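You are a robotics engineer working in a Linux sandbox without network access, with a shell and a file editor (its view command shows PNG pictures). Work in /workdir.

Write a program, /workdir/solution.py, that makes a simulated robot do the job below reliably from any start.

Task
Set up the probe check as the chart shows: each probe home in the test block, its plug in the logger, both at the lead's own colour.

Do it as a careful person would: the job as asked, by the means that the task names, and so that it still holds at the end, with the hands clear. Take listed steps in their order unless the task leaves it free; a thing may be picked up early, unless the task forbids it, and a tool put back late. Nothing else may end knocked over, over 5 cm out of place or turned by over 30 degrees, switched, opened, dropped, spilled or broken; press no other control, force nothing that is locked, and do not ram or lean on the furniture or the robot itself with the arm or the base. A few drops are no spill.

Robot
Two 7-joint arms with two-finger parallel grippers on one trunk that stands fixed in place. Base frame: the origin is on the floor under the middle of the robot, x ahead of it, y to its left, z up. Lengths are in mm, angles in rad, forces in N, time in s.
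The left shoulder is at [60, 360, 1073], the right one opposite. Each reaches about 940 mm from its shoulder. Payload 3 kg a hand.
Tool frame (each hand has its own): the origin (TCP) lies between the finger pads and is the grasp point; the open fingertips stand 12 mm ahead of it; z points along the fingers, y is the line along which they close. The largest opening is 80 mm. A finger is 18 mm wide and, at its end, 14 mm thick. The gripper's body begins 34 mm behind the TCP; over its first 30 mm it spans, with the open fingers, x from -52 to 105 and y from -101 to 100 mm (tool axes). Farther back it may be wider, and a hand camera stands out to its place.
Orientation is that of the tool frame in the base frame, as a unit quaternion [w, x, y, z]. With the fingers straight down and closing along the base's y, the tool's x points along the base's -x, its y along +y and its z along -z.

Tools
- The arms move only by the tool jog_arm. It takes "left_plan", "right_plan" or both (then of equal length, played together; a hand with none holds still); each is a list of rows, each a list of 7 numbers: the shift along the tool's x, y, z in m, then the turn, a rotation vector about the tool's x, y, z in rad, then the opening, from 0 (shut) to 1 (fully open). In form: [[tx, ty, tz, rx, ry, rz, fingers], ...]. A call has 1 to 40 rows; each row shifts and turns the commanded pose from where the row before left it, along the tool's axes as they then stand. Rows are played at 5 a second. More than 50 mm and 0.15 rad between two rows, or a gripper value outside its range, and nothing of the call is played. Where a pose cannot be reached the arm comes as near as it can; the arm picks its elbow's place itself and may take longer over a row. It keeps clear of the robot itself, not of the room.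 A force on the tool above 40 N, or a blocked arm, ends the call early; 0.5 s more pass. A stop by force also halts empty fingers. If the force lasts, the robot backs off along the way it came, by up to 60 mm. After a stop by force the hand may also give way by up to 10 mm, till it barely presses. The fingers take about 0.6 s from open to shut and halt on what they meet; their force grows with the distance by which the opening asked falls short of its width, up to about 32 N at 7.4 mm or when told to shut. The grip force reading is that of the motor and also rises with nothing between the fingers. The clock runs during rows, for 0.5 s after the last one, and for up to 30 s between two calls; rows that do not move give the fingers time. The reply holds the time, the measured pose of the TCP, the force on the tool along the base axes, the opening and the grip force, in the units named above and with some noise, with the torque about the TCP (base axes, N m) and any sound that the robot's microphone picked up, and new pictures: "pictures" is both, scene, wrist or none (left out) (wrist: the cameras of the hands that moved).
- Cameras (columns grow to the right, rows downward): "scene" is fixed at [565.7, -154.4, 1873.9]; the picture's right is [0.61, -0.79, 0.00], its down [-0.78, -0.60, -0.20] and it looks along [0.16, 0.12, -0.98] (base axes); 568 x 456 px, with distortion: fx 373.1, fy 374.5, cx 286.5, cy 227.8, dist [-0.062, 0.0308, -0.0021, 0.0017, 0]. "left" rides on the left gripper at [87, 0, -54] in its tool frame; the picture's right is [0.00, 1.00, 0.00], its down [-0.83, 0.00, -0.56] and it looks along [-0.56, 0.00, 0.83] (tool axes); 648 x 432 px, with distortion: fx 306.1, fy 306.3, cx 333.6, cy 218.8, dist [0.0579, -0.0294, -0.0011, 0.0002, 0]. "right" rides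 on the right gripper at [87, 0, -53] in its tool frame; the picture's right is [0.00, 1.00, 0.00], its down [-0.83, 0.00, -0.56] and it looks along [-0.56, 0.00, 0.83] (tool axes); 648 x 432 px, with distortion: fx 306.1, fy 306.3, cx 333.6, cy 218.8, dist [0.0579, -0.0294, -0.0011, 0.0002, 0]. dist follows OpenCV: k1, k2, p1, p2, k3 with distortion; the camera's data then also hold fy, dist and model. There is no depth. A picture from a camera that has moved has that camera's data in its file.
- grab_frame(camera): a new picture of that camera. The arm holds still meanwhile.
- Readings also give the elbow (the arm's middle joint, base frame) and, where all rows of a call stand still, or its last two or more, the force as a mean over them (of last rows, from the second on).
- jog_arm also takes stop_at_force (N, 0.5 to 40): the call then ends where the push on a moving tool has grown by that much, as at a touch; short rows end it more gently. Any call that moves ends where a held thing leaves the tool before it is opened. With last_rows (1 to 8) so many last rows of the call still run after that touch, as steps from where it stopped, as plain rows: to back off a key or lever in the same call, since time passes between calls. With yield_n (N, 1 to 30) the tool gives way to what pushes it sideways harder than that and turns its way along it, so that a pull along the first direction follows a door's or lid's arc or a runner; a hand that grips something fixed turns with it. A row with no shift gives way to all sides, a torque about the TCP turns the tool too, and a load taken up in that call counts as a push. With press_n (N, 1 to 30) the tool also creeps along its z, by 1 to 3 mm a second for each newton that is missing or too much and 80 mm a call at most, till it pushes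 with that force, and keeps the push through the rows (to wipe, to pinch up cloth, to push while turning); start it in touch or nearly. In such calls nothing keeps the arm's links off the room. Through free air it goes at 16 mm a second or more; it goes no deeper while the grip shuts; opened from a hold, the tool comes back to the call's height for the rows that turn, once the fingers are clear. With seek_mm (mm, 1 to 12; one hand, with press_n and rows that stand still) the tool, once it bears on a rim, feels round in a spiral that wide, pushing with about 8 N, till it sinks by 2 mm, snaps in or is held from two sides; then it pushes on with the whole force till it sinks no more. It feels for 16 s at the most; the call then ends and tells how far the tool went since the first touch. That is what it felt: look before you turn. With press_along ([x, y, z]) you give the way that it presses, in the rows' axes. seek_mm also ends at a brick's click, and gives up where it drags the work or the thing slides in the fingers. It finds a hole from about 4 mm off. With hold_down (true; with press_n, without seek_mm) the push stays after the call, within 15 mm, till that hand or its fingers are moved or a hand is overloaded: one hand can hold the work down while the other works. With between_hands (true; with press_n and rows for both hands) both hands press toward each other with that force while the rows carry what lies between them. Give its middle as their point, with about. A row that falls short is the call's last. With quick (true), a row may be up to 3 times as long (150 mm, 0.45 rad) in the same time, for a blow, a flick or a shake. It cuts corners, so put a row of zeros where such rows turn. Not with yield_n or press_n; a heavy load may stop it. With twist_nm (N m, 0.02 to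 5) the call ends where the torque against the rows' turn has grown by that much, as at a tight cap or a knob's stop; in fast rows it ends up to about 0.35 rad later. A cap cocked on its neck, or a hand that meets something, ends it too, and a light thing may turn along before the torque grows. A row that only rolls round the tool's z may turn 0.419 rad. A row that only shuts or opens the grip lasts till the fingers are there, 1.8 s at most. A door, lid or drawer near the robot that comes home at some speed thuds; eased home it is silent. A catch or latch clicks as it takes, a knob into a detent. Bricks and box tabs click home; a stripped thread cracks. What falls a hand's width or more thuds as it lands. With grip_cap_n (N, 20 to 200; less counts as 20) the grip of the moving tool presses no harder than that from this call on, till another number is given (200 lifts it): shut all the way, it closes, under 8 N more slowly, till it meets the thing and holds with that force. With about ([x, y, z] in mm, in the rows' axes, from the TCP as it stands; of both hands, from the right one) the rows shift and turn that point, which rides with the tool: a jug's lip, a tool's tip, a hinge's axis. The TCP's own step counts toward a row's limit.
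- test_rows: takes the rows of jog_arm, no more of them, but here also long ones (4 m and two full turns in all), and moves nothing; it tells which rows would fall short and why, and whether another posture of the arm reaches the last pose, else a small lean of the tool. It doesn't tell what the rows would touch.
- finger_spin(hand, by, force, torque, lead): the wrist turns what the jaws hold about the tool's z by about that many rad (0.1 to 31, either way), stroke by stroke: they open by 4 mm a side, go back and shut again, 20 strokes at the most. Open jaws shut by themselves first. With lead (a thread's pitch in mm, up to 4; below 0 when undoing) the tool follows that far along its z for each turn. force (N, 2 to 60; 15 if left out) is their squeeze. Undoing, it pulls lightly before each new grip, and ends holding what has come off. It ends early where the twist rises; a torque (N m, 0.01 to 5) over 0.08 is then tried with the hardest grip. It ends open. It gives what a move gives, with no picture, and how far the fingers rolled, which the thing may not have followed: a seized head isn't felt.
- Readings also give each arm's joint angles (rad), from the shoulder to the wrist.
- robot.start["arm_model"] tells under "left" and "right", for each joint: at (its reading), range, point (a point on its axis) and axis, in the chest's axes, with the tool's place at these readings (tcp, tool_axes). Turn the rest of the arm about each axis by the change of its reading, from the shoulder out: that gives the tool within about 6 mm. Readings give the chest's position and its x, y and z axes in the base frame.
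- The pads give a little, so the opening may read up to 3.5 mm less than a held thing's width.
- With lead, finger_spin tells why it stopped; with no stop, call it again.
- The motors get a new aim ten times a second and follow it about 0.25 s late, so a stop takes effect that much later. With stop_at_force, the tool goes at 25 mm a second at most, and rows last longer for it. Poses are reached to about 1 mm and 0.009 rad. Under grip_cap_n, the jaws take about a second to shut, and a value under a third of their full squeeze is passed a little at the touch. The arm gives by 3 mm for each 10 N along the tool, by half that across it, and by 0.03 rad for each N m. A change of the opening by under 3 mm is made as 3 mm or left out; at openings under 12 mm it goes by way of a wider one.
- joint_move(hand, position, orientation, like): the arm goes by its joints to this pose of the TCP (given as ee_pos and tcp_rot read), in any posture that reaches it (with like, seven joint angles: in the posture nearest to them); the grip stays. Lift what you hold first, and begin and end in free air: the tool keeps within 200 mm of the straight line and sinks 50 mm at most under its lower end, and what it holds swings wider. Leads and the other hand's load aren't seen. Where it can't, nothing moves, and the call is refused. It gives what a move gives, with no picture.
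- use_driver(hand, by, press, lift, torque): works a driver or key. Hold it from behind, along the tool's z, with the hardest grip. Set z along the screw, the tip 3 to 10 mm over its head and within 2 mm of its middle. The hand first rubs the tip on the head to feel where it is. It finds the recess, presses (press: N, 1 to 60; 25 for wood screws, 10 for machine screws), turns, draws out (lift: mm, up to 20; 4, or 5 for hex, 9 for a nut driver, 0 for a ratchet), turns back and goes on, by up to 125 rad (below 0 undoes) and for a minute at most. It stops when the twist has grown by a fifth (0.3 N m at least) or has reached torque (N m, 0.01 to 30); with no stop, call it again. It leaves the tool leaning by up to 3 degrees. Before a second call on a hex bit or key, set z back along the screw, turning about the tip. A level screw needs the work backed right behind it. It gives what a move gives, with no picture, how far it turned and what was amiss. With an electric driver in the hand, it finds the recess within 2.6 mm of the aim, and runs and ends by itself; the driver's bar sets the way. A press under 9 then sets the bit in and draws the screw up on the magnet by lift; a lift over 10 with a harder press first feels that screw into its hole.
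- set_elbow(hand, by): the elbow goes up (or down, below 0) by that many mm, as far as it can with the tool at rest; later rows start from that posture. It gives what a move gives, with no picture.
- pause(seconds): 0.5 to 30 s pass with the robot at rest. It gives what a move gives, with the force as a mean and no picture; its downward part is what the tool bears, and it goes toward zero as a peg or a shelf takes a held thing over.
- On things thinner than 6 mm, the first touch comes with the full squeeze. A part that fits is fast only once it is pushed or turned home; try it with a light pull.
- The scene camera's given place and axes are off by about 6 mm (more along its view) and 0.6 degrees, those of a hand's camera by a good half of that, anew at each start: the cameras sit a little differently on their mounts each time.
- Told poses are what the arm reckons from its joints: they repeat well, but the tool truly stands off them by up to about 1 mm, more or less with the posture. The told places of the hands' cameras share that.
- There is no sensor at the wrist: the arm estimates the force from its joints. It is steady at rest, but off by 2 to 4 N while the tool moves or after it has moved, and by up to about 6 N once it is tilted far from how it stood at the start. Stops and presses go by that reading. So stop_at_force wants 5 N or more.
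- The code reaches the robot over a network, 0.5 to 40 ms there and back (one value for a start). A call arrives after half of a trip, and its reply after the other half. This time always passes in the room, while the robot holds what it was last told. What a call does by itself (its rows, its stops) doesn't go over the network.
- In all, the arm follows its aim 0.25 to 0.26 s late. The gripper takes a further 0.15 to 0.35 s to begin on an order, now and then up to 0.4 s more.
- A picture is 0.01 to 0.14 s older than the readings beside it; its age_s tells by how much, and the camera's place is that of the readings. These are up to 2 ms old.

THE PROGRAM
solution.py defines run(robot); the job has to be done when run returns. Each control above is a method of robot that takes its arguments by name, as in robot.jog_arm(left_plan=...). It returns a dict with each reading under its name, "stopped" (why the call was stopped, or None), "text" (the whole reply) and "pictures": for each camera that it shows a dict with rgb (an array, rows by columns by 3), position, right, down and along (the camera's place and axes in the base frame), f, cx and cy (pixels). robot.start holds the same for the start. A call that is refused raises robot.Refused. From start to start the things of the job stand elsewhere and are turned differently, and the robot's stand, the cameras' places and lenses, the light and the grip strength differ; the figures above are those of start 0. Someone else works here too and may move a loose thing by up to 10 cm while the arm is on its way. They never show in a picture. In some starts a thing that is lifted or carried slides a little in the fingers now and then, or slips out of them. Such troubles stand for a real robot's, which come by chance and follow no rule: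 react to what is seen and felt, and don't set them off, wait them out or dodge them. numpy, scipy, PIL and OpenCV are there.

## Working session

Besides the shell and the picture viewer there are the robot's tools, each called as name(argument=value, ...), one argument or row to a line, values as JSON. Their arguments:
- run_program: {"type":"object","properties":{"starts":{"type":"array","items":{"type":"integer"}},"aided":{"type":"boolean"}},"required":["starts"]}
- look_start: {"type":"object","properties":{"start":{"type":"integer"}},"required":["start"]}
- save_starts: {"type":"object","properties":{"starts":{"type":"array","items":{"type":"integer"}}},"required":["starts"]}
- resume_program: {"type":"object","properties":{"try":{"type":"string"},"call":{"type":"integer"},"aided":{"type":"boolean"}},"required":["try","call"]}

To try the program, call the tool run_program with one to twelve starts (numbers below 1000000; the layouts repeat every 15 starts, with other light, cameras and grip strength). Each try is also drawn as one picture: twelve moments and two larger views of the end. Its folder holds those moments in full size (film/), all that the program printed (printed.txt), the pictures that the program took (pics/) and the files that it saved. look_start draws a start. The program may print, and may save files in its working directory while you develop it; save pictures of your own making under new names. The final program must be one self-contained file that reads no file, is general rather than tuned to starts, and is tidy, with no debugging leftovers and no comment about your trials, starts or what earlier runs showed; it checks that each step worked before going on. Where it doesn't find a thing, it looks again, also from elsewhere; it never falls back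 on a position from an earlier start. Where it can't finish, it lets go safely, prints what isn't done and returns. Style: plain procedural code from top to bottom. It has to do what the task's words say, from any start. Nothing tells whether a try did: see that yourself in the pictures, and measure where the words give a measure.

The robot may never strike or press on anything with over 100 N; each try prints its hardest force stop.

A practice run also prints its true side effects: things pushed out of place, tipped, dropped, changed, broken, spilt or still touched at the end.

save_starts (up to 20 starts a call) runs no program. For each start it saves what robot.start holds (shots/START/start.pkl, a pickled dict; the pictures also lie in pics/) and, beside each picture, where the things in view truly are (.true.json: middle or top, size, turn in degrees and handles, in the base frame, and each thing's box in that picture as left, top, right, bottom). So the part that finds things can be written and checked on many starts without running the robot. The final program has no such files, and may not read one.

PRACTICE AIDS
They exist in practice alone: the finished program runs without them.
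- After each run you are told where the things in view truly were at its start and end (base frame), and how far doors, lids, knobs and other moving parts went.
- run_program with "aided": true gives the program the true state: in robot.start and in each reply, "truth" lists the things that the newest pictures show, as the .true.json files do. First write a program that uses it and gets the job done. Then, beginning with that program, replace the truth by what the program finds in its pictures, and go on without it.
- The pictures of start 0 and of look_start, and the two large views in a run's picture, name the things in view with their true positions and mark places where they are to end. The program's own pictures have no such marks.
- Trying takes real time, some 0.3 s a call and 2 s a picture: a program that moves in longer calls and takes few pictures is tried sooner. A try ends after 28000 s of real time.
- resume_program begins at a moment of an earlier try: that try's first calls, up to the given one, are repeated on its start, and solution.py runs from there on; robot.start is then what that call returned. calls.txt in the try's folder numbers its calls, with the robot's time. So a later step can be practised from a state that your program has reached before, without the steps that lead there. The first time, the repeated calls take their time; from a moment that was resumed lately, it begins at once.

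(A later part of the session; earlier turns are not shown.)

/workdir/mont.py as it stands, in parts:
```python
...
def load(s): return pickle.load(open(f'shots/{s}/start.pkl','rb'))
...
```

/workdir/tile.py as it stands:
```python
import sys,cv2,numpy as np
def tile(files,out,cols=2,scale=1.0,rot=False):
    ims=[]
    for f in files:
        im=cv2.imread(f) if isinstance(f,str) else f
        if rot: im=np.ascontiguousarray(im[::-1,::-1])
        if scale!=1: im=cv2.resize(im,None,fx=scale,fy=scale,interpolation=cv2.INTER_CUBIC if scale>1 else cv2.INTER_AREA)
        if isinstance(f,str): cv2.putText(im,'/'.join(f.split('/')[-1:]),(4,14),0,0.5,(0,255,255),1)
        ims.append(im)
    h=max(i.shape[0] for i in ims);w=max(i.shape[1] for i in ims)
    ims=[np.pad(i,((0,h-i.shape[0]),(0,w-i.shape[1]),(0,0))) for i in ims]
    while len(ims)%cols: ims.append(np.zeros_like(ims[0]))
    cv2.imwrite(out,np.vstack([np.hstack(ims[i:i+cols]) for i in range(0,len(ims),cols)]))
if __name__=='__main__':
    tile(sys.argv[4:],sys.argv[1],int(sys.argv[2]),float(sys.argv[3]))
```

View /workdir/pics/a.png

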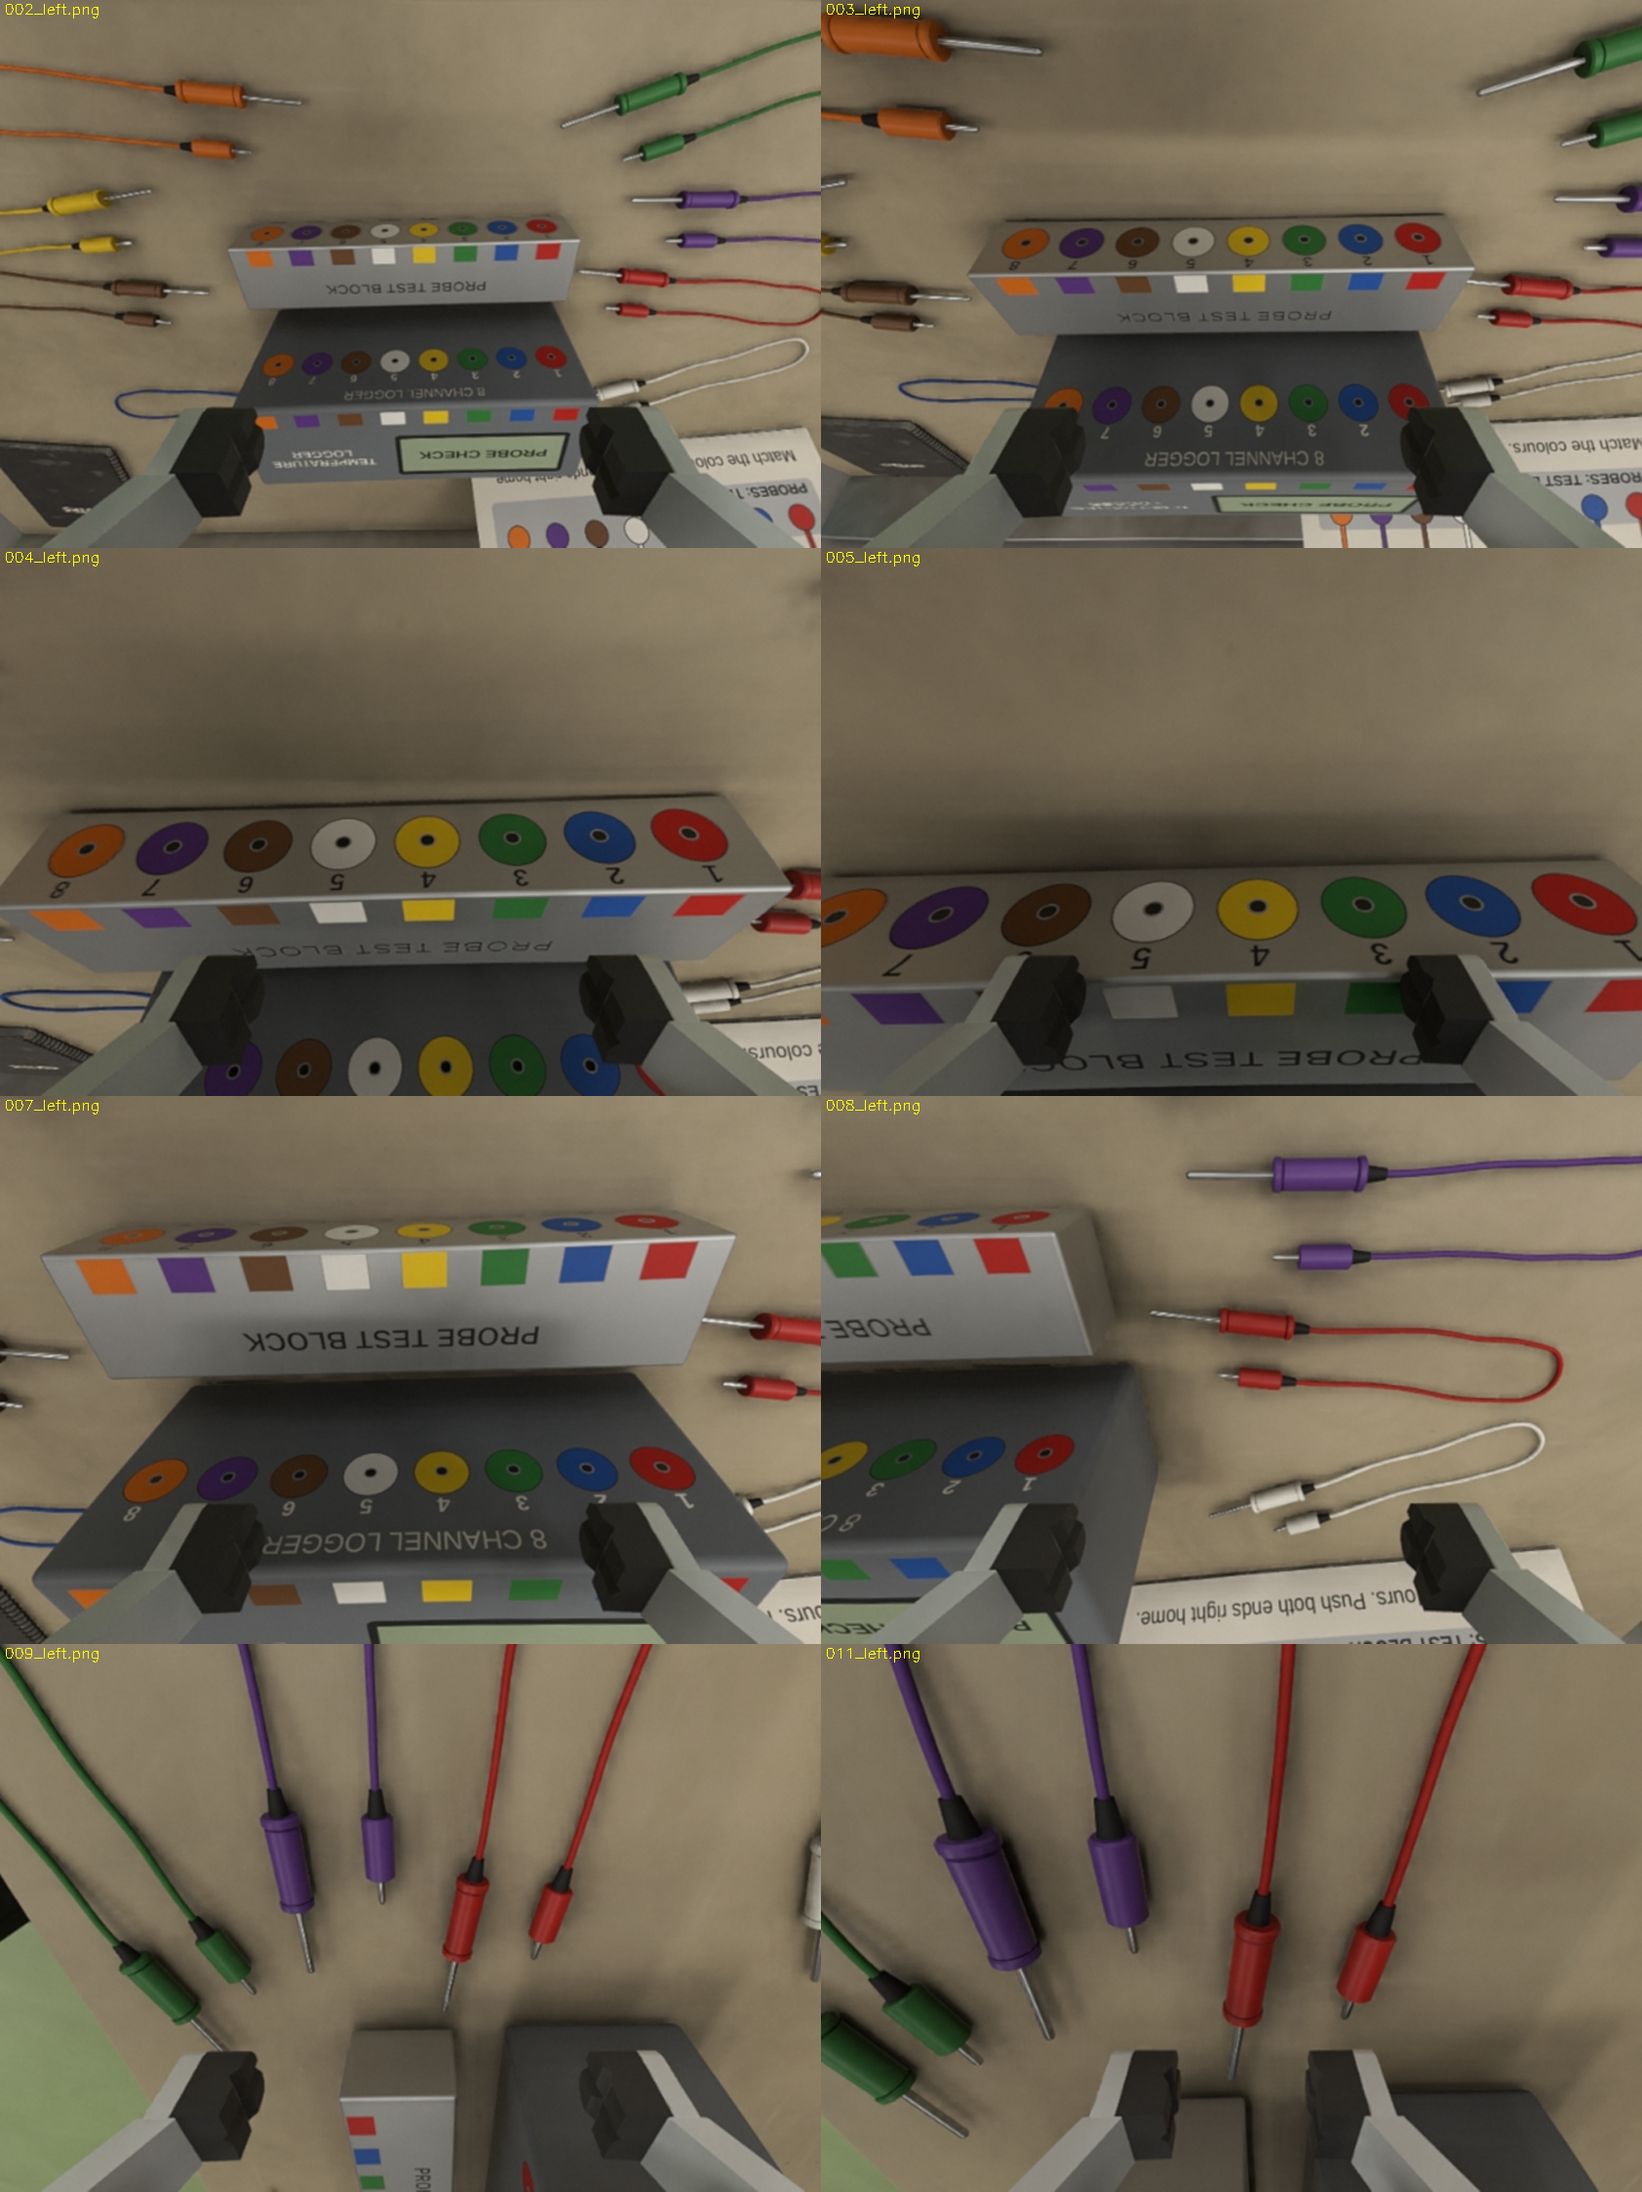

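```bash
cd /workdir; cat > cam.py <<'E'
import numpy as np,cv2,json
def loadpic(base):
    d=json.load(open(base+'.json'))
    d={k:(np.array(v) if isinstance(v,list) else v) for k,v in d.items()}
    d['rgb']=cv2.imread(base+'.png')[:,:,::-1].copy()
    return d
def axes(c):
    R=np.array([c['right'],c['down'],c['along']],float)
    u,_,v=np.linalg.svd(R); return u@v
def project(c,P):
    P=np.asarray(P,float)
    q=(P-c['position'])@axes(c).T
    x=q[...,0]/q[...,2];y=q[...,1]/q[...,2]
    k1,k2,p1,p2,k3=c['dist'];r=x*x+y*y
    s=1+k1*r+k2*r*r+k3*r**3
    return np.stack([c['f']*(x*s+2*p1*x*y+p2*(r+2*x*x))+c['cx'],c['fy']*(y*s+p1*(r+2*y*y)+2*p2*x*y)+c['cy']],-1)
def rays(c,uv):
    uv=np.asarray(uv,float).reshape(-1,1,2)
    K=np.array([[c['f'],0,c['cx']],[0,c['fy'],c['cy']],[0,0,1]])
    n=cv2.undistortPointsIter(uv,K,np.array(c['dist'],float),None,None,(3,30,1e-9)).reshape(-1,2)
    d=np.c_[n,np.ones(len(n))]@axes(c)
    return d/np.linalg.norm(d,axis=1,keepdims=True)
def tri(obs):
    A=np.zeros((3,3));b=np.zeros(3)
    for c,uv in obs:
        d=rays(c,uv)[0];M=np.eye(3)-np.outer(d,d);A+=M;b+=M@c['position']
    P=np.linalg.solve(A,b)
    return P,[np.round(project(c,P)-uv,1) for c,uv in obs]
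def onz(c,uv,z):
    d=rays(c,uv); return c['position']+d*((z-c['position'][2])/d[:,2])[:,None]
E
python3 - <<'E'
from cam import *
np.set_printoptions(precision=2,suppress=True)
P={i:loadpic(f'runs/002_start0/pics/{i:03d}_left') for i in [2,3,4,5,7,8,9,11]}
s=1684/1657/1.3
def refine(c,u,v,r=4):
    g=c['rgb'].astype(float).max(2)
    for _ in range(3):
        iu,iv=int(round(u)),int(round(v))
        w=g[iv-r:iv+r+1,iu-r:iu+r+1]
        ww=np.clip((w.min()+np.median(w))/2-w,0,None)
        yy,xx=np.mgrid[iv-r:iv+r+1,iu-r:iu+r+1]
        u,v=(ww*xx).sum()/ww.sum(),(ww*yy).sum()/ww.sum()
    return np.array([u,v])
def px(i,x,y,r=4):
    k=[2,3,4,5,7,8,9,11].index(i)
    return P[i],refine(P[i],x*s-648*(k%2),y*s-432*(k//2),r)
B={'o':[(3,1034,245),(4,87,857)],'p':[(3,1091,244),(4,174,855),(5,947,923)],'br':[(3,1147,244),(4,261,852),(5,1056,920)],'w':[(3,1204,243),(4,346,850),(5,1163,917)],'y':[(3,1260,242),(4,431,847),(5,1269,914)],'g':[(3,1316,242),(4,516,845),(5,1376,912)],'b':[(3,1373,241),(4,605,843),(5,1485,911)],'r':[(3,1430,239),(4,696,841),(5,1598,909)]}
for k,o in B.items(): print(k,*tri([px(*a,r=3 if a[0]==3 else 6) for a in o]))
L={'o':[(2,281,368),(7,157,1493)],'p':[(2,319,367),(3,1122,408),(7,229,1491)],'br':[(2,359,365),(3,1171,408),(4,307,1080),(7,302,1489)],'w':[(2,398,364),(3,1221,407),(4,378,1078),(7,374,1486)],'y':[(2,437,363),(3,1270,407),(4,449,1076),(7,446,1484)],'g':[(2,477,362),(3,1320,406),(4,521,1075),(7,518,1482)],'b':[(2,516,361),(3,1370,406),(7,592,1481)],'r':[(2,556,360),(3,1421,405),(7,668,1480)]}
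for k,o in L.items(): print(k,*tri([px(*a,r=3 if a[0]<4 else 5) for a in o]))
def p0(i,x,y):
    k=[2,3,4,5,7,8,9,11].index(i)
    return P[i],np.array([x*s-648*(k%2),y*s-432*(k//2)])
print('block top front corners',tri([p0(2,231,252),p0(3,977,276),p0(7,42,1268)]),tri([p0(2,584,242),p0(3,1487,270),p0(7,743,1246)]))
print('block top back corners',tri([p0(2,247,311),p0(3,1027,337),p0(7,111,1391)]),tri([p0(2,571,303),p0(3,1447,333),p0(7,692,1375)]))
print('logger top front',tri([p0(2,236,418),p0(7,33,1597)]),tri([p0(7,795,1580),p0(8,1168,1482)]))
E
```

```text
o [ 657.25 -122.29  772.2 ] [array([-0., -0.]), array([0., 0.])]
p [661.48 -94.05 767.94] [array([-0.3,  1.1]), array([ 3.2, -0.3]), array([-3.4, -2. ])]
br [660.01 -61.71 768.43] [array([-0.2,  1. ]), array([ 2.7, -0.1]), array([-2.9, -1.8])]
w [657.41 -29.44 769.98] [array([-0.1,  0.7]), array([2.2, 0.2]), array([-2.6, -1.7])]
y [654.95   1.87 771.39] [array([-0.5,  0.4]), array([1.8, 0.7]), array([-1.4, -1.7])]
g [656.85  33.58 768.81] [array([-0.7,  0.7]), array([1.6, 0. ]), array([-0.7, -1.4])]
b [656.99  65.84 767.76] [array([-0.5,  0.8]), array([ 1.3, -0.2]), array([-0.8, -1.3])]
r [656.4   98.05 767.41] [array([-0.5,  0.8]), array([ 1.2, -0.2]), array([-0.8, -1.1])]
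o [ 761.6  -123.42  819.1 ] [array([-0.1, -0.9]), array([-0. ,  1.7])]
p [756.06 -87.77 823.38] [array([ 0.8, -0.8]), array([-0.1, -0.7]), array([-1.6,  2.3])]
br [751.58 -54.62 826.  ] [array([ 0.8, -1.2]), array([-0.5,  0.9]), array([ 1.9, -1.6]), array([-2.7,  2. ])]
w [750.17 -22.52 826.12] [array([ 0.8, -1.1]), array([-0.5,  0.9]), array([ 1.5, -1.3]), array([-2.2,  1.8])]
y [748.78   9.43 826.23] [array([ 0.8, -1.1]), array([-0.6,  0.9]), array([ 1.1, -1. ]), array([-1.6,  1.7])]
g [747.61  41.32 826.16] [array([ 0.7, -1.1]), array([-0.7,  0.8]), array([ 0.8, -0.8]), array([-1. ,  1.6])]
b [747.41  73.57 825.29] [array([ 1., -1.]), array([-0.8,  0.2]), array([-0.7,  1.4])]
r [746.24 105.55 825.2 ] [array([ 0.9, -1. ]), array([-0.9,  0.2]), array([-0.3,  1.4])]
block top front corners (array([ 667.25, -151.05,  787.34]), [array([-0.1, -1.4]), array([1.1, 0.5]), array([-1.1,  1.9])]) (array([657.73, 120.63, 790.13]), [array([ 1.2, -1.1]), array([-1.1,  1.2]), array([-1.4,  0.5])])
block top back corners (array([ 727.79, -152.61,  786.21]), [array([ 1.9, -0.3]), array([-1.2, -1.1]), array([-2.4,  2.1])]) (array([714.01, 121.23, 792.41]), [array([ 0.4, -1.1]), array([0.5, 0.9]), array([-1.9,  1. ])])
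logger top front (array([ 762.02, -140.72,  867.92]), [array([-0.3, -1.1]), array([0.4, 2.2])]) (array([763.43, 154.17, 841.73]), [array([ -2. , -31.1]), array([-6.6, 27.2])])
```

```bash
cd /workdir; cat > ba0.py <<'E'
from cam import *
from scipy.optimize import least_squares
from scipy.spatial.transform import Rotation as Rot
np.set_printoptions(precision=2,suppress=True,linewidth=200)
P={i:loadpic(f'runs/002_start0/pics/{i:03d}_left') for i in [2,3,4,5,7,8,9,11]}
s=1684/1657/1.3
def refine(c,u,v,r=4):
    g=c['rgb'].astype(float).max(2)
    for _ in range(3):
        iu,iv=int(round(u)),int(round(v))
        w=g[iv-r:iv+r+1,iu-r:iu+r+1]
        ww=np.clip((w.min()+np.median(w))/2-w,0,None)
        yy,xx=np.mgrid[iv-r:iv+r+1,iu-r:iu+r+1]
        u,v=(ww*xx).sum()/ww.sum(),(ww*yy).sum()/ww.sum()
    return np.array([u,v])
def px(i,x,y,r=4):
    k=[2,3,4,5,7,8,9,11].index(i)
    return refine(P[i],x*s-648*(k%2),y*s-432*(k//2),r)
B=[[(3,1034,245),(4,87,857)],[(3,1091,244),(4,174,855),(5,947,923)],[(3,1147,244),(4,261,852),(5,1056,920)],[(3,1204,243),(4,346,850),(5,1163,917)],[(3,1260,242),(4,431,847),(5,1269,914)],[(3,1316,242),(4,516,845),(5,1376,912)],[(3,1373,241),(4,605,843),(5,1485,911)],[(3,1430,239),(4,696,841),(5,1598,909)]]
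L=[[(2,281,368),(7,157,1493)],[(2,319,367),(3,1122,408),(7,229,1491)],[(2,359,365),(3,1171,408),(4,307,1080),(7,302,1489)],[(2,398,364),(3,1221,407),(4,378,1078),(7,374,1486)],[(2,437,363),(3,1270,407),(4,449,1076),(7,446,1484)],[(2,477,362),(3,1320,406),(4,521,1075),(7,518,1482)],[(2,516,361),(3,1370,406),(7,592,1481),(8,983,1469)],[(2,556,360),(3,1421,405),(7,668,1480),(8,1054,1466)]]
obs=[]
for u,S in enumerate([B,L]):
    for k,o in enumerate(S):
        for a in o: obs.append((u,k,a[0],px(*a,r=3 if a[0] in(2,3,8) else 5)))
def cc(c,x):
    R=axes(c); d=dict(c); d['position']=c['position']+R.T@x[:3]
    R2=Rot.from_rotvec(x[3:6]/100).as_matrix()@R
    d['right'],d['down'],d['along']=R2; return d
def res(x):
    out=[]
    for u,k,i,uv in obs:
        b=x[6+4*u:10+4*u]; t=(k-3.5)*x[14]
        p=b[:3]+t*np.array([-np.sin(b[3]/100),np.cos(b[3]/100),0])
        out+=list(project(cc(P[i],x),p)-uv)
    return np.r_[np.array(out)/0.3,x[:3]/3,x[3:6]/0.6]
r=least_squares(res,np.r_[np.zeros(6),657,-13,768,0,750,-6,825,0,32],loss='soft_l1')
print(r.x,np.std(r.fun[:-6])*.3); print(np.sqrt(np.diag(np.linalg.inv(r.jac.T@r.jac))))
C={i:cc(P[i],r.x) for i in P}
def p0(i,x,y):
    k=[2,3,4,5,7,8,9,11].index(i)
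    return C[i],np.array([x*s-648*(k%2),y*s-432*(k//2)])
print('block top front corners',tri([p0(2,231,252),p0(3,977,276),p0(7,42,1268)]),tri([p0(2,584,242),p0(3,1487,270),p0(7,743,1246)]))
print('block top back corners',tri([p0(2,247,311),p0(3,1027,337),p0(7,111,1391)]),tri([p0(2,571,303),p0(3,1447,333),p0(7,692,1375)]))
print('logger top front',tri([p0(2,236,418),p0(7,33,1597)]))
# top-down ortho pictures
def ortho(c,x0,x1,y0,y1,z,k):
    X,Y=np.meshgrid(np.arange(x0,x1,1/k),np.arange(y0,y1,1/k),indexing='ij')
    uv=project(c,np.stack([X,Y,X*0+z],-1)).astype(np.float32)
    im=cv2.remap(c['rgb'],uv[...,0],uv[...,1],cv2.INTER_CUBIC)
    for g in range(0,int(y1-y0),10): im[:12,int(g*k)]=255
    for g in range(0,int(x1-x0),10): im[int(g*k),:12]=255
    return im
cv2.imwrite('pics/a.png',np.vstack([ortho(C[8],630,780,130,260,747,6),ortho(C[11],630,780,130,260,747,6)][:1]+[])[:,:,::-1])
cv2.imwrite('pics/a.png',np.hstack([ortho(C[8],630,780,130,260,747,6),ortho(C[11],630,780,130,260,747,6)])[:,:,::-1])
E
python3 ba0.py
```

```text
[-75.38 -13.16   6.94  -1.01  -0.74  -0.03 652.46 -87.73 753.6    2.84 741.48 -79.73 810.41   3.19  31.81] 1.0434853137012816
[8.21 0.79 0.4  0.11 0.12 0.13 0.56 8.19 0.74 0.19 0.53 8.18 0.78 0.2  0.05]
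block top front corners (array([ 657.4 , -221.34,  775.72]), [array([ 0.7, -0. ]), array([-1.7, -0. ]), array([0.8, 0.5])]) (array([647.87,  45.29, 778.41]), [array([-0.4,  0.3]), array([2. , 0.2]), array([-2. , -0.3])])
block top back corners (array([ 716.67, -222.68,  773.93]), [array([2.5, 0.6]), array([-3.1, -1. ]), array([-0.9,  0.7])]) (array([703.88,  46.43, 779.65]), [array([-0.8, -0.1]), array([2.6, 0.5]), array([-2.3,  0. ])])
logger top front (array([ 750.5 , -211.68,  854.29]), [array([-0.1, -0.5]), array([0.2, 1. ])])
```

View /workdir/pics/a.png

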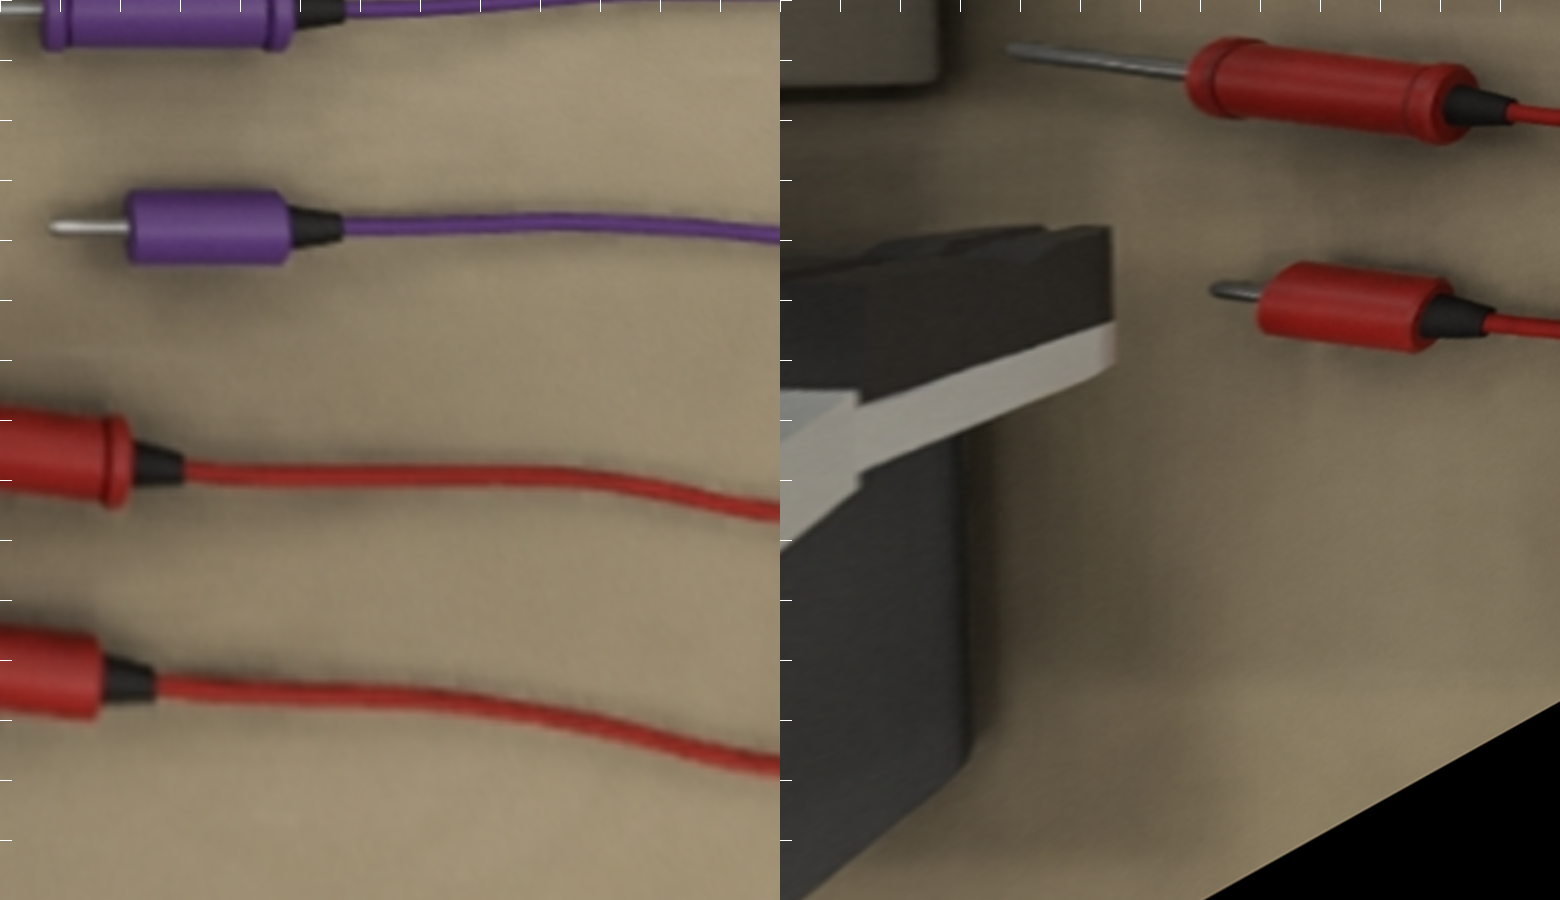

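```bash
cd /workdir; cat > base.py <<'E'
import numpy as np, pickle, time
from scipy.spatial.transform import Rotation as Rot
np.set_printoptions(precision=2,suppress=True,linewidth=200)
def quat2R(q): return Rot.from_quat([q[1],q[2],q[3],q[0]]).as_matrix()
def pose(r,h): return np.array(r[h+'_ee_pos'],float), quat2R(r[h+'_tcp_rot'])
def rows_to(p0,R0,p1,R1,g,step=40,astep=0.13):
    rv=Rot.from_matrix(R0.T@R1).as_rotvec()
    n=int(max(1,np.ceil(np.linalg.norm(p1-p0)/step),np.ceil(np.linalg.norm(rv)/astep)))
    rows=[];R=R0
    for i in range(n):
        d=R.T@((p1-p0)/n)/1000
        rows.append([*d,*(rv/n),g]); R=R@Rot.from_rotvec(rv/n).as_matrix()
    return [[float(x) for x in r] for r in rows]
DOWN=np.diag([-1.,1,-1])
def ori(yaw,pitch=0,roll=0):
    return Rot.from_euler('ZYX',[yaw,-pitch,roll],degrees=True).as_matrix()@DOWN
S={'log':[],'g':{'left':1,'right':1}}
def brief(r,h):
    return f"t={r['t']} p={r[h+'_ee_pos']} q={r[h+'_tcp_rot']} F={r[h+'_wrist_force']} T={r[h+'_ft_torque']} o={r[h+'_opening']} gf={r[h+'_grip_force']} stop={r['stopped']} | "+' | '.join(l for l in r['text'].split('\n') if not l.startswith(('left_','right_','chest','t:','left joints','right joints')))
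def jog(h,rows,pic='none',**kw):
    r=S['robot'].jog_arm(**{h+'_plan':rows},pictures=pic,**kw)
    S['r']=r;S['log'].append(r);S['g'][h]=rows[-1][6]
    print(len(S['log']),h,brief(r,h));return r
def go(h,p,R,g=None,pic='none',settle=3,step=40,**kw):
    g=S['g'][h] if g is None else g
    p0,R0=pose(S['r'],h)
    return jog(h,rows_to(p0,R0,np.array(p,float),R,g,step)+[[0,0,0,0,0,0,g]]*settle,pic,**kw)
def truth(n):
    for t in S['r'].get('truth',[]):
        if t['name']==n: return t
def begin(robot):
    S['robot']=robot;S['r']=robot.start
    for h in ['left','right']: S['g'][h]=min(1,robot.start[h+'_opening']/80)
def save(): pickle.dump(S['log'],open('log.pkl','wb'))
E
cat base.py > solution.py; cat >> solution.py <<'E'
def run(robot):
    begin(robot)
    for h,o,s in [('left','right',1),('right','left',-1)]:
        go(o,[473,-350*s,1100],ori(0))
        for p,a in [([600,0,1000],(0,0,0)),([600,0,900],(0,15,0)),([620,0,840],(0,15,0)),([600,0,810],(0,15,0)),([620,60,840],(-35,10,0)),([620,-60,840],(35,10,0)),([640,0,870],(0,0,20)),([640,0,870],(0,0,-20)),([690,0,870],(0,15,0)),([690,0,900],(0,0,0)),([560,0,860],(0,35,0))]:
            r=go(h,p,ori(*a),pic='wrist',settle=4)
            print(p,a,np.array(r[h+'_ee_pos'])-p,Rot.from_matrix(pose(r,h)[1].T@ori(*a)).as_rotvec()*1000)
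            jog(h,[[0,0,0,0,0,0,1]]*3)
        go(h,[560,0,1000],ori(0))
    save()
E
```

```text
(no output)
```

run_program(
  starts=[0,3],
)

```text
start 0: the program ran to its end; ended at 86 s after 48 calls; force stops 0; side effects: none; picture: runs/003_start0/film.png
truly, at the start (base frame, mm): red lead middle [753.0, 320.0, 743.0]; red probe middle [718.0, 191.0, 747.0], turned -7.0 degrees; red plug middle [759.0, 206.0, 746.0], turned -7.0 degrees; blue lead middle [903.0, -278.0, 743.0]; blue probe middle [884.0, -146.0, 747.0], turned -179.0 degrees; blue plug middle [922.0, -167.0, 746.0], turned 0.0 degrees; green lead middle [545.0, 278.0, 743.0]; green probe middle [570.0, 146.0, 747.0], turned -160.0 degrees; green plug middle [602.0, 180.0, 746.0], turned 20.0 degrees; yellow lead middle [681.0, -386.0, 743.0]; yellow probe middle [644.0, -258.0, 747.0], turned -170.0 degrees; yellow plug middle [685.0, -273.0, 746.0], turned -176.0 degrees; white lead middle [847.0, 341.0, 743.0]; white probe middle [880.0, 212.0, 747.0], turned -157.0 degrees; white plug middle [911.0, 247.0, 746.0], turned 23.0 degrees; brown lead middle [739.0, -379.0, 743.0]
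truly, at the end (base frame, mm): red lead middle [753.0, 320.0, 743.0]; red probe middle [718.0, 191.0, 747.0], turned -7.0 degrees; red plug middle [759.0, 206.0, 746.0], turned -7.0 degrees; blue lead middle [903.0, -278.0, 743.0]; blue probe middle [884.0, -146.0, 747.0], turned -179.0 degrees; blue plug middle [922.0, -167.0, 746.0], turned 0.0 degrees; green lead middle [545.0, 278.0, 743.0]; green probe middle [570.0, 146.0, 747.0], turned -160.0 degrees; green plug middle [602.0, 180.0, 746.0], turned 20.0 degrees; yellow lead middle [681.0, -386.0, 743.0]; yellow probe middle [644.0, -258.0, 747.0], turned -170.0 degrees; yellow plug middle [685.0, -273.0, 746.0], turned -176.0 degrees; white lead middle [847.0, 341.0, 743.0]; white probe middle [880.0, 212.0, 747.0], turned -157.0 degrees; white plug middle [911.0, 247.0, 746.0], turned 23.0 degrees; brown lead middle [739.0, -379.0, 743.0]
 
34 right t=60.8 p=[619.6, 60.5, 839.6] q=[0.084, 0.299, 0.95, -0.027] F=[-1.0, 0.1, 0.3] T=[0.08, -0.18, 0.11] o=80.1 gf=0.2 stop=None | 
[620, 60, 840] (-35, 10, 0) [-0.4  0.5 -0.4] [-0.89  2.19  1.1 ]
35 right t=62.0 p=[619.7, 60.5, 839.6] q=[0.084, 0.299, 0.95, -0.027] F=[-1.1, 0.2, 0.2] T=[0.08, -0.19, 0.11] o=80.1 gf=0.1 stop=None | 
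36 right t=65.3 p=[620.1, -59.5, 839.8] q=[0.084, -0.3, 0.95, 0.026] F=[-0.3, 0.7, -0.8] T=[-0.09, -0.12, 0.09] o=80.1 gf=0.1 stop=None | 
[620, -60, 840] (35, 10, 0) [ 0.1  0.5 -0.2] [-0.84  1.54  0.97]
37 right t=66.5 p=[620.1, -59.5, 839.9] q=[0.084, -0.3, 0.95, 0.026] F=[-0.3, 0.7, -0.8] T=[-0.09, -0.11, 0.09] o=80.1 gf=0.0 stop=None | 
38 right t=69.1 p=[640.7, -1.0, 869.8] q=[0.0, 0.002, 0.985, 0.175] F=[-1.1, 0.7, 1.8] T=[-0.17, -0.19, -0.01] o=80.1 gf=0.0 stop=None | 
[640, 0, 870] (0, 0, 20) [ 0.7 -1.  -0.2] [ 2.59  0.69 -3.94]
39 right t=70.2 p=[640.7, -1.0, 869.8] q=[0.0, 0.002, 0.985, 0.175] F=[-1.2, 0.7, 1.8] T=[-0.18, -0.19, -0.02] o=80.1 gf=0.0 stop=None | 
40 right t=72.8 p=[639.8, 0.4, 871.2] q=[0.001, -0.001, 0.985, -0.172] F=[-0.5, -0.8, 0.0] T=[0.09, -0.09, 0.13] o=80.1 gf=0.0 stop=None | 
[640, 0, 870] (0, 0, -20) [-0.2  0.4  1.2] [3.31 2.32 1.62]
41 right t=73.9 p=[639.8, 0.4, 871.2] q=[0.001, -0.001, 0.985, -0.172] F=[-0.6, -0.9, -0.1] T=[0.09, -0.1, 0.13] o=80.1 gf=0.1 stop=None | 
42 right t=76.1 p=[689.6, 0.1, 869.6] q=[0.13, 0.0, 0.992, 0.0] F=[-0.9, 1.2, 0.5] T=[0.02, -0.01, -0.02] o=80.1 gf=0.0 stop=None | 
[690, 0, 870] (0, 15, 0) [-0.4  0.1 -0.4] [ 0.   -1.19  0.  ]
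43 right t=77.3 p=[689.6, 0.2, 869.6] q=[0.13, 0.0, 0.992, 0.0] F=[-0.9, 1.2, 0.5] T=[0.02, -0.01, -0.01] o=80.1 gf=0.0 stop=None | 
44 right t=79.2 p=[689.6, 0.1, 899.3] q=[0.001, -0.001, 1.0, 0.002] F=[-1.8, 0.8, 1.3] T=[-0.04, -0.31, 0.04] o=80.1 gf=0.1 stop=None | 
[690, 0, 900] (0, 0, 0) [-0.4  0.1 -0.7] [4. 2. 2.]
45 right t=80.4 p=[689.7, 0.1, 899.4] q=[0.001, -0.001, 1.0, 0.002] F=[-1.8, 0.7, 1.2] T=[-0.04, -0.31, 0.04] o=80.1 gf=0.0 stop=None | 
46 right t=82.7 p=[560.5, -0.3, 860.5] q=[0.297, 0.001, 0.955, -0.002] F=[-0.4, 1.0, -1.7] T=[-0.06, -0.21, 0.12] o=80.1 gf=0.2 stop=None | 
[560, 0, 860] (0, 35, 0) [ 0.5 -0.3  0.5] [-4.42 -7.84 -0.7 ]
47 right t=83.9 p=[560.5, -0.3, 860.4] q=[0.297, 0.001, 0.955, -0.002] F=[-0.4, 1.0, -1.7] T=[-0.07, -0.21, 0.12] o=80.1 gf=0.0 stop=None | 
48 right t=86.1 p=[559.5, 0.5, 1000.2] q=[0.004, -0.001, 1.0, -0.002] F=[-1.9, 0.6, 0.0] T=[0.08, -0.35, 0.08] o=80.1 gf=0.1 stop=None |

start 3: the program ran to its end; ended at 86 s after 48 calls; force stops 0; side effects: none; picture: runs/003_start3/film.png
truly, at the start (base frame, mm): red lead middle [753.0, 487.0, 743.0]; red probe middle [720.0, 357.0, 747.0], turned -6.0 degrees; red plug middle [761.0, 373.0, 746.0], turned -6.0 degrees; blue lead middle [902.0, -289.0, 743.0]; blue probe middle [840.0, -171.0, 747.0], turned -160.0 degrees; blue plug middle [883.0, -178.0, 746.0], turned 19.0 degrees; green lead middle [564.0, 408.0, 743.0]; green probe middle [560.0, 275.0, 747.0], turned -172.0 degrees; green plug middle [599.0, 300.0, 746.0], turned 7.0 degrees; yellow lead middle [608.0, -260.0, 743.0]; yellow probe middle [650.0, -133.0, 747.0], turned 154.0 degrees; yellow plug middle [676.0, -168.0, 746.0], turned -26.0 degrees; white lead middle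 [872.0, 484.0, 743.0]; white probe middle [813.0, 365.0, 747.0], turned 160.0 degrees; white plug middle [860.0, 369.0, 746.0], turned -20.0 degrees; brown lead middle [760.0, -302.0, 743.0]
truly, at the end (base frame, mm): red lead middle [753.0, 487.0, 743.0]; red probe middle [720.0, 357.0, 747.0], turned -6.0 degrees; red plug middle [761.0, 373.0, 746.0], turned -6.0 degrees; blue lead middle [902.0, -289.0, 743.0]; blue probe middle [840.0, -171.0, 747.0], turned -160.0 degrees; blue plug middle [883.0, -178.0, 746.0], turned 19.0 degrees; green lead middle [564.0, 408.0, 743.0]; green probe middle [560.0, 275.0, 747.0], turned -172.0 degrees; green plug middle [599.0, 300.0, 746.0], turned 7.0 degrees; yellow lead middle [608.0, -260.0, 743.0]; yellow probe middle [650.0, -133.0, 747.0], turned 154.0 degrees; yellow plug middle [676.0, -168.0, 746.0], turned -26.0 degrees; white lead middle [872.0, 484.0, 743.0]; white probe middle [813.0, 365.0, 747.0], turned 160.0 degrees; white plug middle [860.0, 369.0, 746.0], turned -20.0 degrees; brown lead middle [760.0, -302.0, 743.0]
t t=60.9 p=[619.4, 59.8, 839.7] q=[0.086, 0.299, 0.95, -0.024] F=[-0.5, -0.4, -0.5] T=[-0.06, -0.04, -0.08] o=80.1 gf=0.0 stop=None | 
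[620, 60, 840] (-35, 10, 0) [-0.6 -0.2 -0.3] [6.01 4.19 0.5 ]
35 right t=62.0 p=[619.5, 59.8, 839.7] q=[0.086, 0.299, 0.95, -0.024] F=[-0.6, -0.4, -0.6] T=[-0.03, -0.05, -0.08] o=80.1 gf=0.0 stop=None | 
36 right t=65.3 p=[620.4, -59.4, 840.3] q=[0.084, -0.299, 0.95, 0.024] F=[0.4, 0.7, -0.7] T=[-0.04, 0.21, 0.04] o=80.1 gf=0.1 stop=None | 
[620, -60, 840] (35, 10, 0) [0.4 0.6 0.3] [-4.81  0.39 -0.6 ]
37 right t=66.5 p=[620.5, -59.4, 840.3] q=[0.084, -0.299, 0.95, 0.024] F=[0.3, 0.7, -0.6] T=[-0.05, 0.21, 0.05] o=80.1 gf=0.1 stop=None | 
38 right t=69.0 p=[639.9, -1.1, 870.3] q=[-0.001, -0.002, 0.984, 0.176] F=[-1.3, 0.1, -0.4] T=[-0.11, -0.17, -0.08] o=80.1 gf=0.0 stop=None | 
[640, 0, 870] (0, 0, 20) [-0.1 -1.1  0.3] [ 4.91 -2.67  3.59]
39 right t=70.2 p=[639.9, -1.1, 870.3] q=[-0.001, -0.002, 0.984, 0.176] F=[-1.3, 0.1, -0.3] T=[-0.12, -0.16, -0.08] o=80.1 gf=0.0 stop=None | 
40 right t=72.7 p=[640.2, 0.6, 870.4] q=[-0.001, 0.002, 0.985, -0.175] F=[0.9, -0.3, 0.0] T=[-0.12, 0.2, -0.2] o=80.1 gf=0.0 stop=None | 
[640, 0, 870] (0, 0, -20) [0.2 0.6 0.4] [-2.59 -2.66 -3.59]
41 right t=73.8 p=[640.2, 0.6, 870.4] q=[-0.001, 0.002, 0.985, -0.175] F=[1.0, -0.2, 0.0] T=[-0.12, 0.19, -0.2] o=80.1 gf=0.1 stop=None | 
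42 right t=76.0 p=[689.8, -0.6, 870.1] q=[0.131, -0.001, 0.991, 0.001] F=[-0.4, 0.7, -0.4] T=[-0.09, 0.05, -0.03] o=80.1 gf=0.1 stop=None | 
[690, 0, 870] (0, 15, 0) [-0.2 -0.6  0.1] [2.24 1.06 1.72]
43 right t=77.1 p=[689.9, -0.6, 870.1] q=[0.131, -0.001, 0.991, 0.001] F=[-0.3, 0.7, -0.4] T=[-0.09, 0.05, -0.04] o=80.1 gf=0.2 stop=None | 
44 right t=79.0 p=[689.3, 0.7, 899.5] q=[-0.001, 0.0, 1.0, -0.001] F=[0.0, 0.5, -1.3] T=[-0.04, 0.13, -0.19] o=80.1 gf=0.1 stop=None | 
[690, 0, 900] (0, 0, 0) [-0.7  0.7 -0.5] [-2. -2.  0.]
45 right t=80.2 p=[689.3, 0.7, 899.5] q=[-0.001, 0.0, 1.0, -0.001] F=[0.0, 0.5, -1.4] T=[-0.03, 0.13, -0.18] o=80.1 gf=0.1 stop=None | 
46 right t=82.5 p=[560.8, 0.1, 859.7] q=[0.299, 0.001, 0.954, 0.0] F=[-0.1, -0.4, 1.4] T=[0.09, 0.19, 0.06] o=80.1 gf=0.1 stop=None | 
[560, 0, 860] (0, 35, 0) [ 0.8  0.1 -0.3] [-0.6  -3.42 -1.91]
47 right t=83.7 p=[560.8, 0.1, 859.6] q=[0.299, 0.001, 0.954, 0.0] F=[0.0, -0.3, 1.3] T=[0.08, 0.21, 0.06] o=80.1 gf=0.0 stop=None | 
48 right t=85.8 p=[559.6, 0.3, 1000.9] q=[0.001, -0.001, 1.0, 0.002] F=[0.0, 0.3, -0.4] T=[-0.04, 0.09, 0.01] o=80.1 gf=0.0 stop=None |
```

```bash
cd /workdir; cat > ba1.py <<'E'
from cam import *
import pickle,sys
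from scipy.optimize import least_squares
from scipy.spatial.transform import Rotation as Rot
from scipy import ndimage as ndi
np.set_printoptions(precision=2,suppress=True,linewidth=200)
def cc(c,x):
    R=axes(c); d=dict(c); d['position']=c['position']+R.T@x[:3]
    R2=Rot.from_rotvec(x[3:6]/100).as_matrix()@R
    d['right'],d['down'],d['along']=R2
    if len(x)>6: d['f']=c['f']*(1+x[6]/100);d['fy']=c['fy']*(1+x[6]/100);d['cx']=c['cx']+x[7];d['cy']=c['cy']+x[8]
    return d
def sock(b,k,pitch=32):
    t=np.array([-np.sin(b[3]/100),np.cos(b[3]/100),0]); return b[:3]+(k-3.5)*pitch*t,t
def measure(c,p,t,R0=12.5):
    up=np.array([0,0,1.]); p=p.copy()
    n=np.cross(t,up); v=p-c['position']
    if abs(v@n)/np.linalg.norm(v)<0.3: return None
    a=np.linspace(0,2*np.pi,48,endpoint=False)
    img=ndi.gaussian_filter(np.sqrt(c['rgb'].astype(np.float32)),(0.5,0.5,0))
    for it,w in enumerate([4,3,1.5,1.2]):
        rr=np.arange(R0-w,R0+w+.01,0.1)
        P=p+rr[None,:,None]*(np.cos(a)[:,None,None]*t+np.sin(a)[:,None,None]*up)
        uv=project(c,P).astype(np.float32)
        if uv.min()<2 or uv[...,0].max()>645 or uv[...,1].max()>429: return None
        S=cv2.remap(img,uv[...,0],uv[...,1],cv2.INTER_CUBIC)
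        g=np.linalg.norm(ndi.gaussian_filter1d(S,2,axis=1,order=1),axis=2)
        g=g**4; e=(g*rr).sum(1)/g.sum(1)
        A=np.c_[np.cos(a),np.sin(a),np.ones(48),np.cos(2*a),np.sin(2*a)]
        r=least_squares(lambda x:A@x-e,np.r_[0,0,R0,0,0],loss='cauchy',f_scale=.2)
        p=p+r.x[0]*t+r.x[1]*up
    q=np.sqrt(np.mean(r.fun**2))
    if q>0.25: return None
    return project(c,p),r.x[2],q
def solve(pics,b0,l0,free_in=False):
    x=np.r_[np.zeros(9),b0,l0,32]
    for it in range(3):
        obs=[]
        for i,c in enumerate(pics):
            for u in range(2):
                for k in range(8):
                    m=measure(cc(c,x[:9]),*sock(x[9+4*u:13+4*u],k,x[17]))
                    if m: obs.append((i,u,k,*m))
        def res(x):
            C=[cc(c,x[:9]) for c in pics]
            out=[project(C[i],sock(x[9+4*u:13+4*u],k,x[17])[0])-uv for i,u,k,uv,_,_ in obs]
            return np.r_[np.ravel(out)/0.3,x[:3]/1,x[3:6]/0.3,x[6:9]/(1 if free_in else 1e-3)]
        r=least_squares(res,x,loss='soft_l1');x=r.x
    print(len(obs),'cam',x[:9],'block',x[9:13],'logger',x[13:],'rms',np.std(r.fun[:-9])*.3,'R',[np.median([o[4] for o in obs if o[1]==u]) for u in (0,1)])
    f=r.fun[:-9].reshape(-1,2)*.3; ii=np.array([o[0] for o in obs])
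    print('  ',' '.join(f'{(ii==i).sum()}{f[ii==i].mean(0)}' for i in range(len(pics)) if (ii==i).any()))
    return x
if __name__=='__main__':
    log=pickle.load(open('runs/003_start0/log.pkl','rb'))
    for h in ['left','right']:
        pics=[r['pictures'][h] for r in log if h in r.get('pictures',{})]
        for f in (False,True): x=solve(pics,[657,-13,768,2.8],[749,-6,825,3],f)
E
python3 ba1.py; python3 tile.py pics/a.png 3 1 runs/003_start0/pics/0[0-9][0-9]_left.png
```

```text
128 cam [-0.26 -0.67  5.35 -0.13 -0.54  0.08  0.   -0.   -0.  ] block [662.73 -13.14 762.6    3.  ] logger [753.19  -5.24 820.61   3.56  32.03] rms 0.18519446864374448 R [np.float64(12.39423907310413), np.float64(12.437647671581534)]
   16[-0.09 -0.03] 15[-0.02  0.23] 13[-0.09 -0.09] 8[ 0.03 -0.  ] 7[-0.01 -0.17] 7[ 0.07 -0.24] 11[-0.01  0.08] 11[-0.09  0.24] 16[-0.07  0.01] 8[ 0.03 -0.25] 16[0.41 0.  ]
128 cam [-0.29 -0.66  5.22 -0.21 -0.45  0.05  0.11 -0.39 -0.33] block [662.75 -13.14 762.64   2.94] logger [753.24  -5.25 820.58   3.53  32.02] rms 0.1762243327781703 R [np.float64(12.397668155201384), np.float64(12.42885722562598)]
   16[-0.14 -0.07] 15[-0.05  0.22] 13[-0.08 -0.07] 8[0.06 0.04] 7[ 0.01 -0.15] 7[ 0.1  -0.23] 11[-0.01  0.11] 11[-0.08  0.22] 16[-0.06  0.01] 8[ 0.04 -0.26] 16[ 0.38 -0.03]
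127 cam [-1.22  0.67  0.36 -0.04  0.24 -0.01  0.   -0.   -0.  ] block [661.8  -12.25 762.06   3.09] logger [752.07  -4.27 819.95   3.67  31.96] rms 0.2117011693895173 R [np.float64(12.355988099709482), np.float64(12.378248310171582)]
   16[-0.09  0.11] 15[0.09 0.13] 14[ 0.45 -0.12] 8[-0.35  0.13] 6[-0.15  0.03] 7[-0.12  0.08] 10[-0.12  0.03] 12[-0.06 -0.23] 15[0.   0.17] 8[-0.28 -0.15] 16[ 0.28 -0.15]
127 cam [-1.25  0.71  0.19 -0.06  0.31 -0.03  0.13 -0.29 -0.09] block [661.82 -12.25 762.09   3.05] logger [752.11  -4.28 819.93   3.65  31.95] rms 0.2083174080047933 R [np.float64(12.354074821356889), np.float64(12.37485290690481)]
   16[-0.12  0.1 ] 15[0.07 0.12] 14[ 0.46 -0.12] 8[-0.33  0.15] 6[-0.14  0.05] 7[-0.11  0.09] 10[-0.12  0.04] 12[-0.05 -0.24] 15[0.01 0.16] 8[-0.27 -0.17] 16[ 0.26 -0.16]
```

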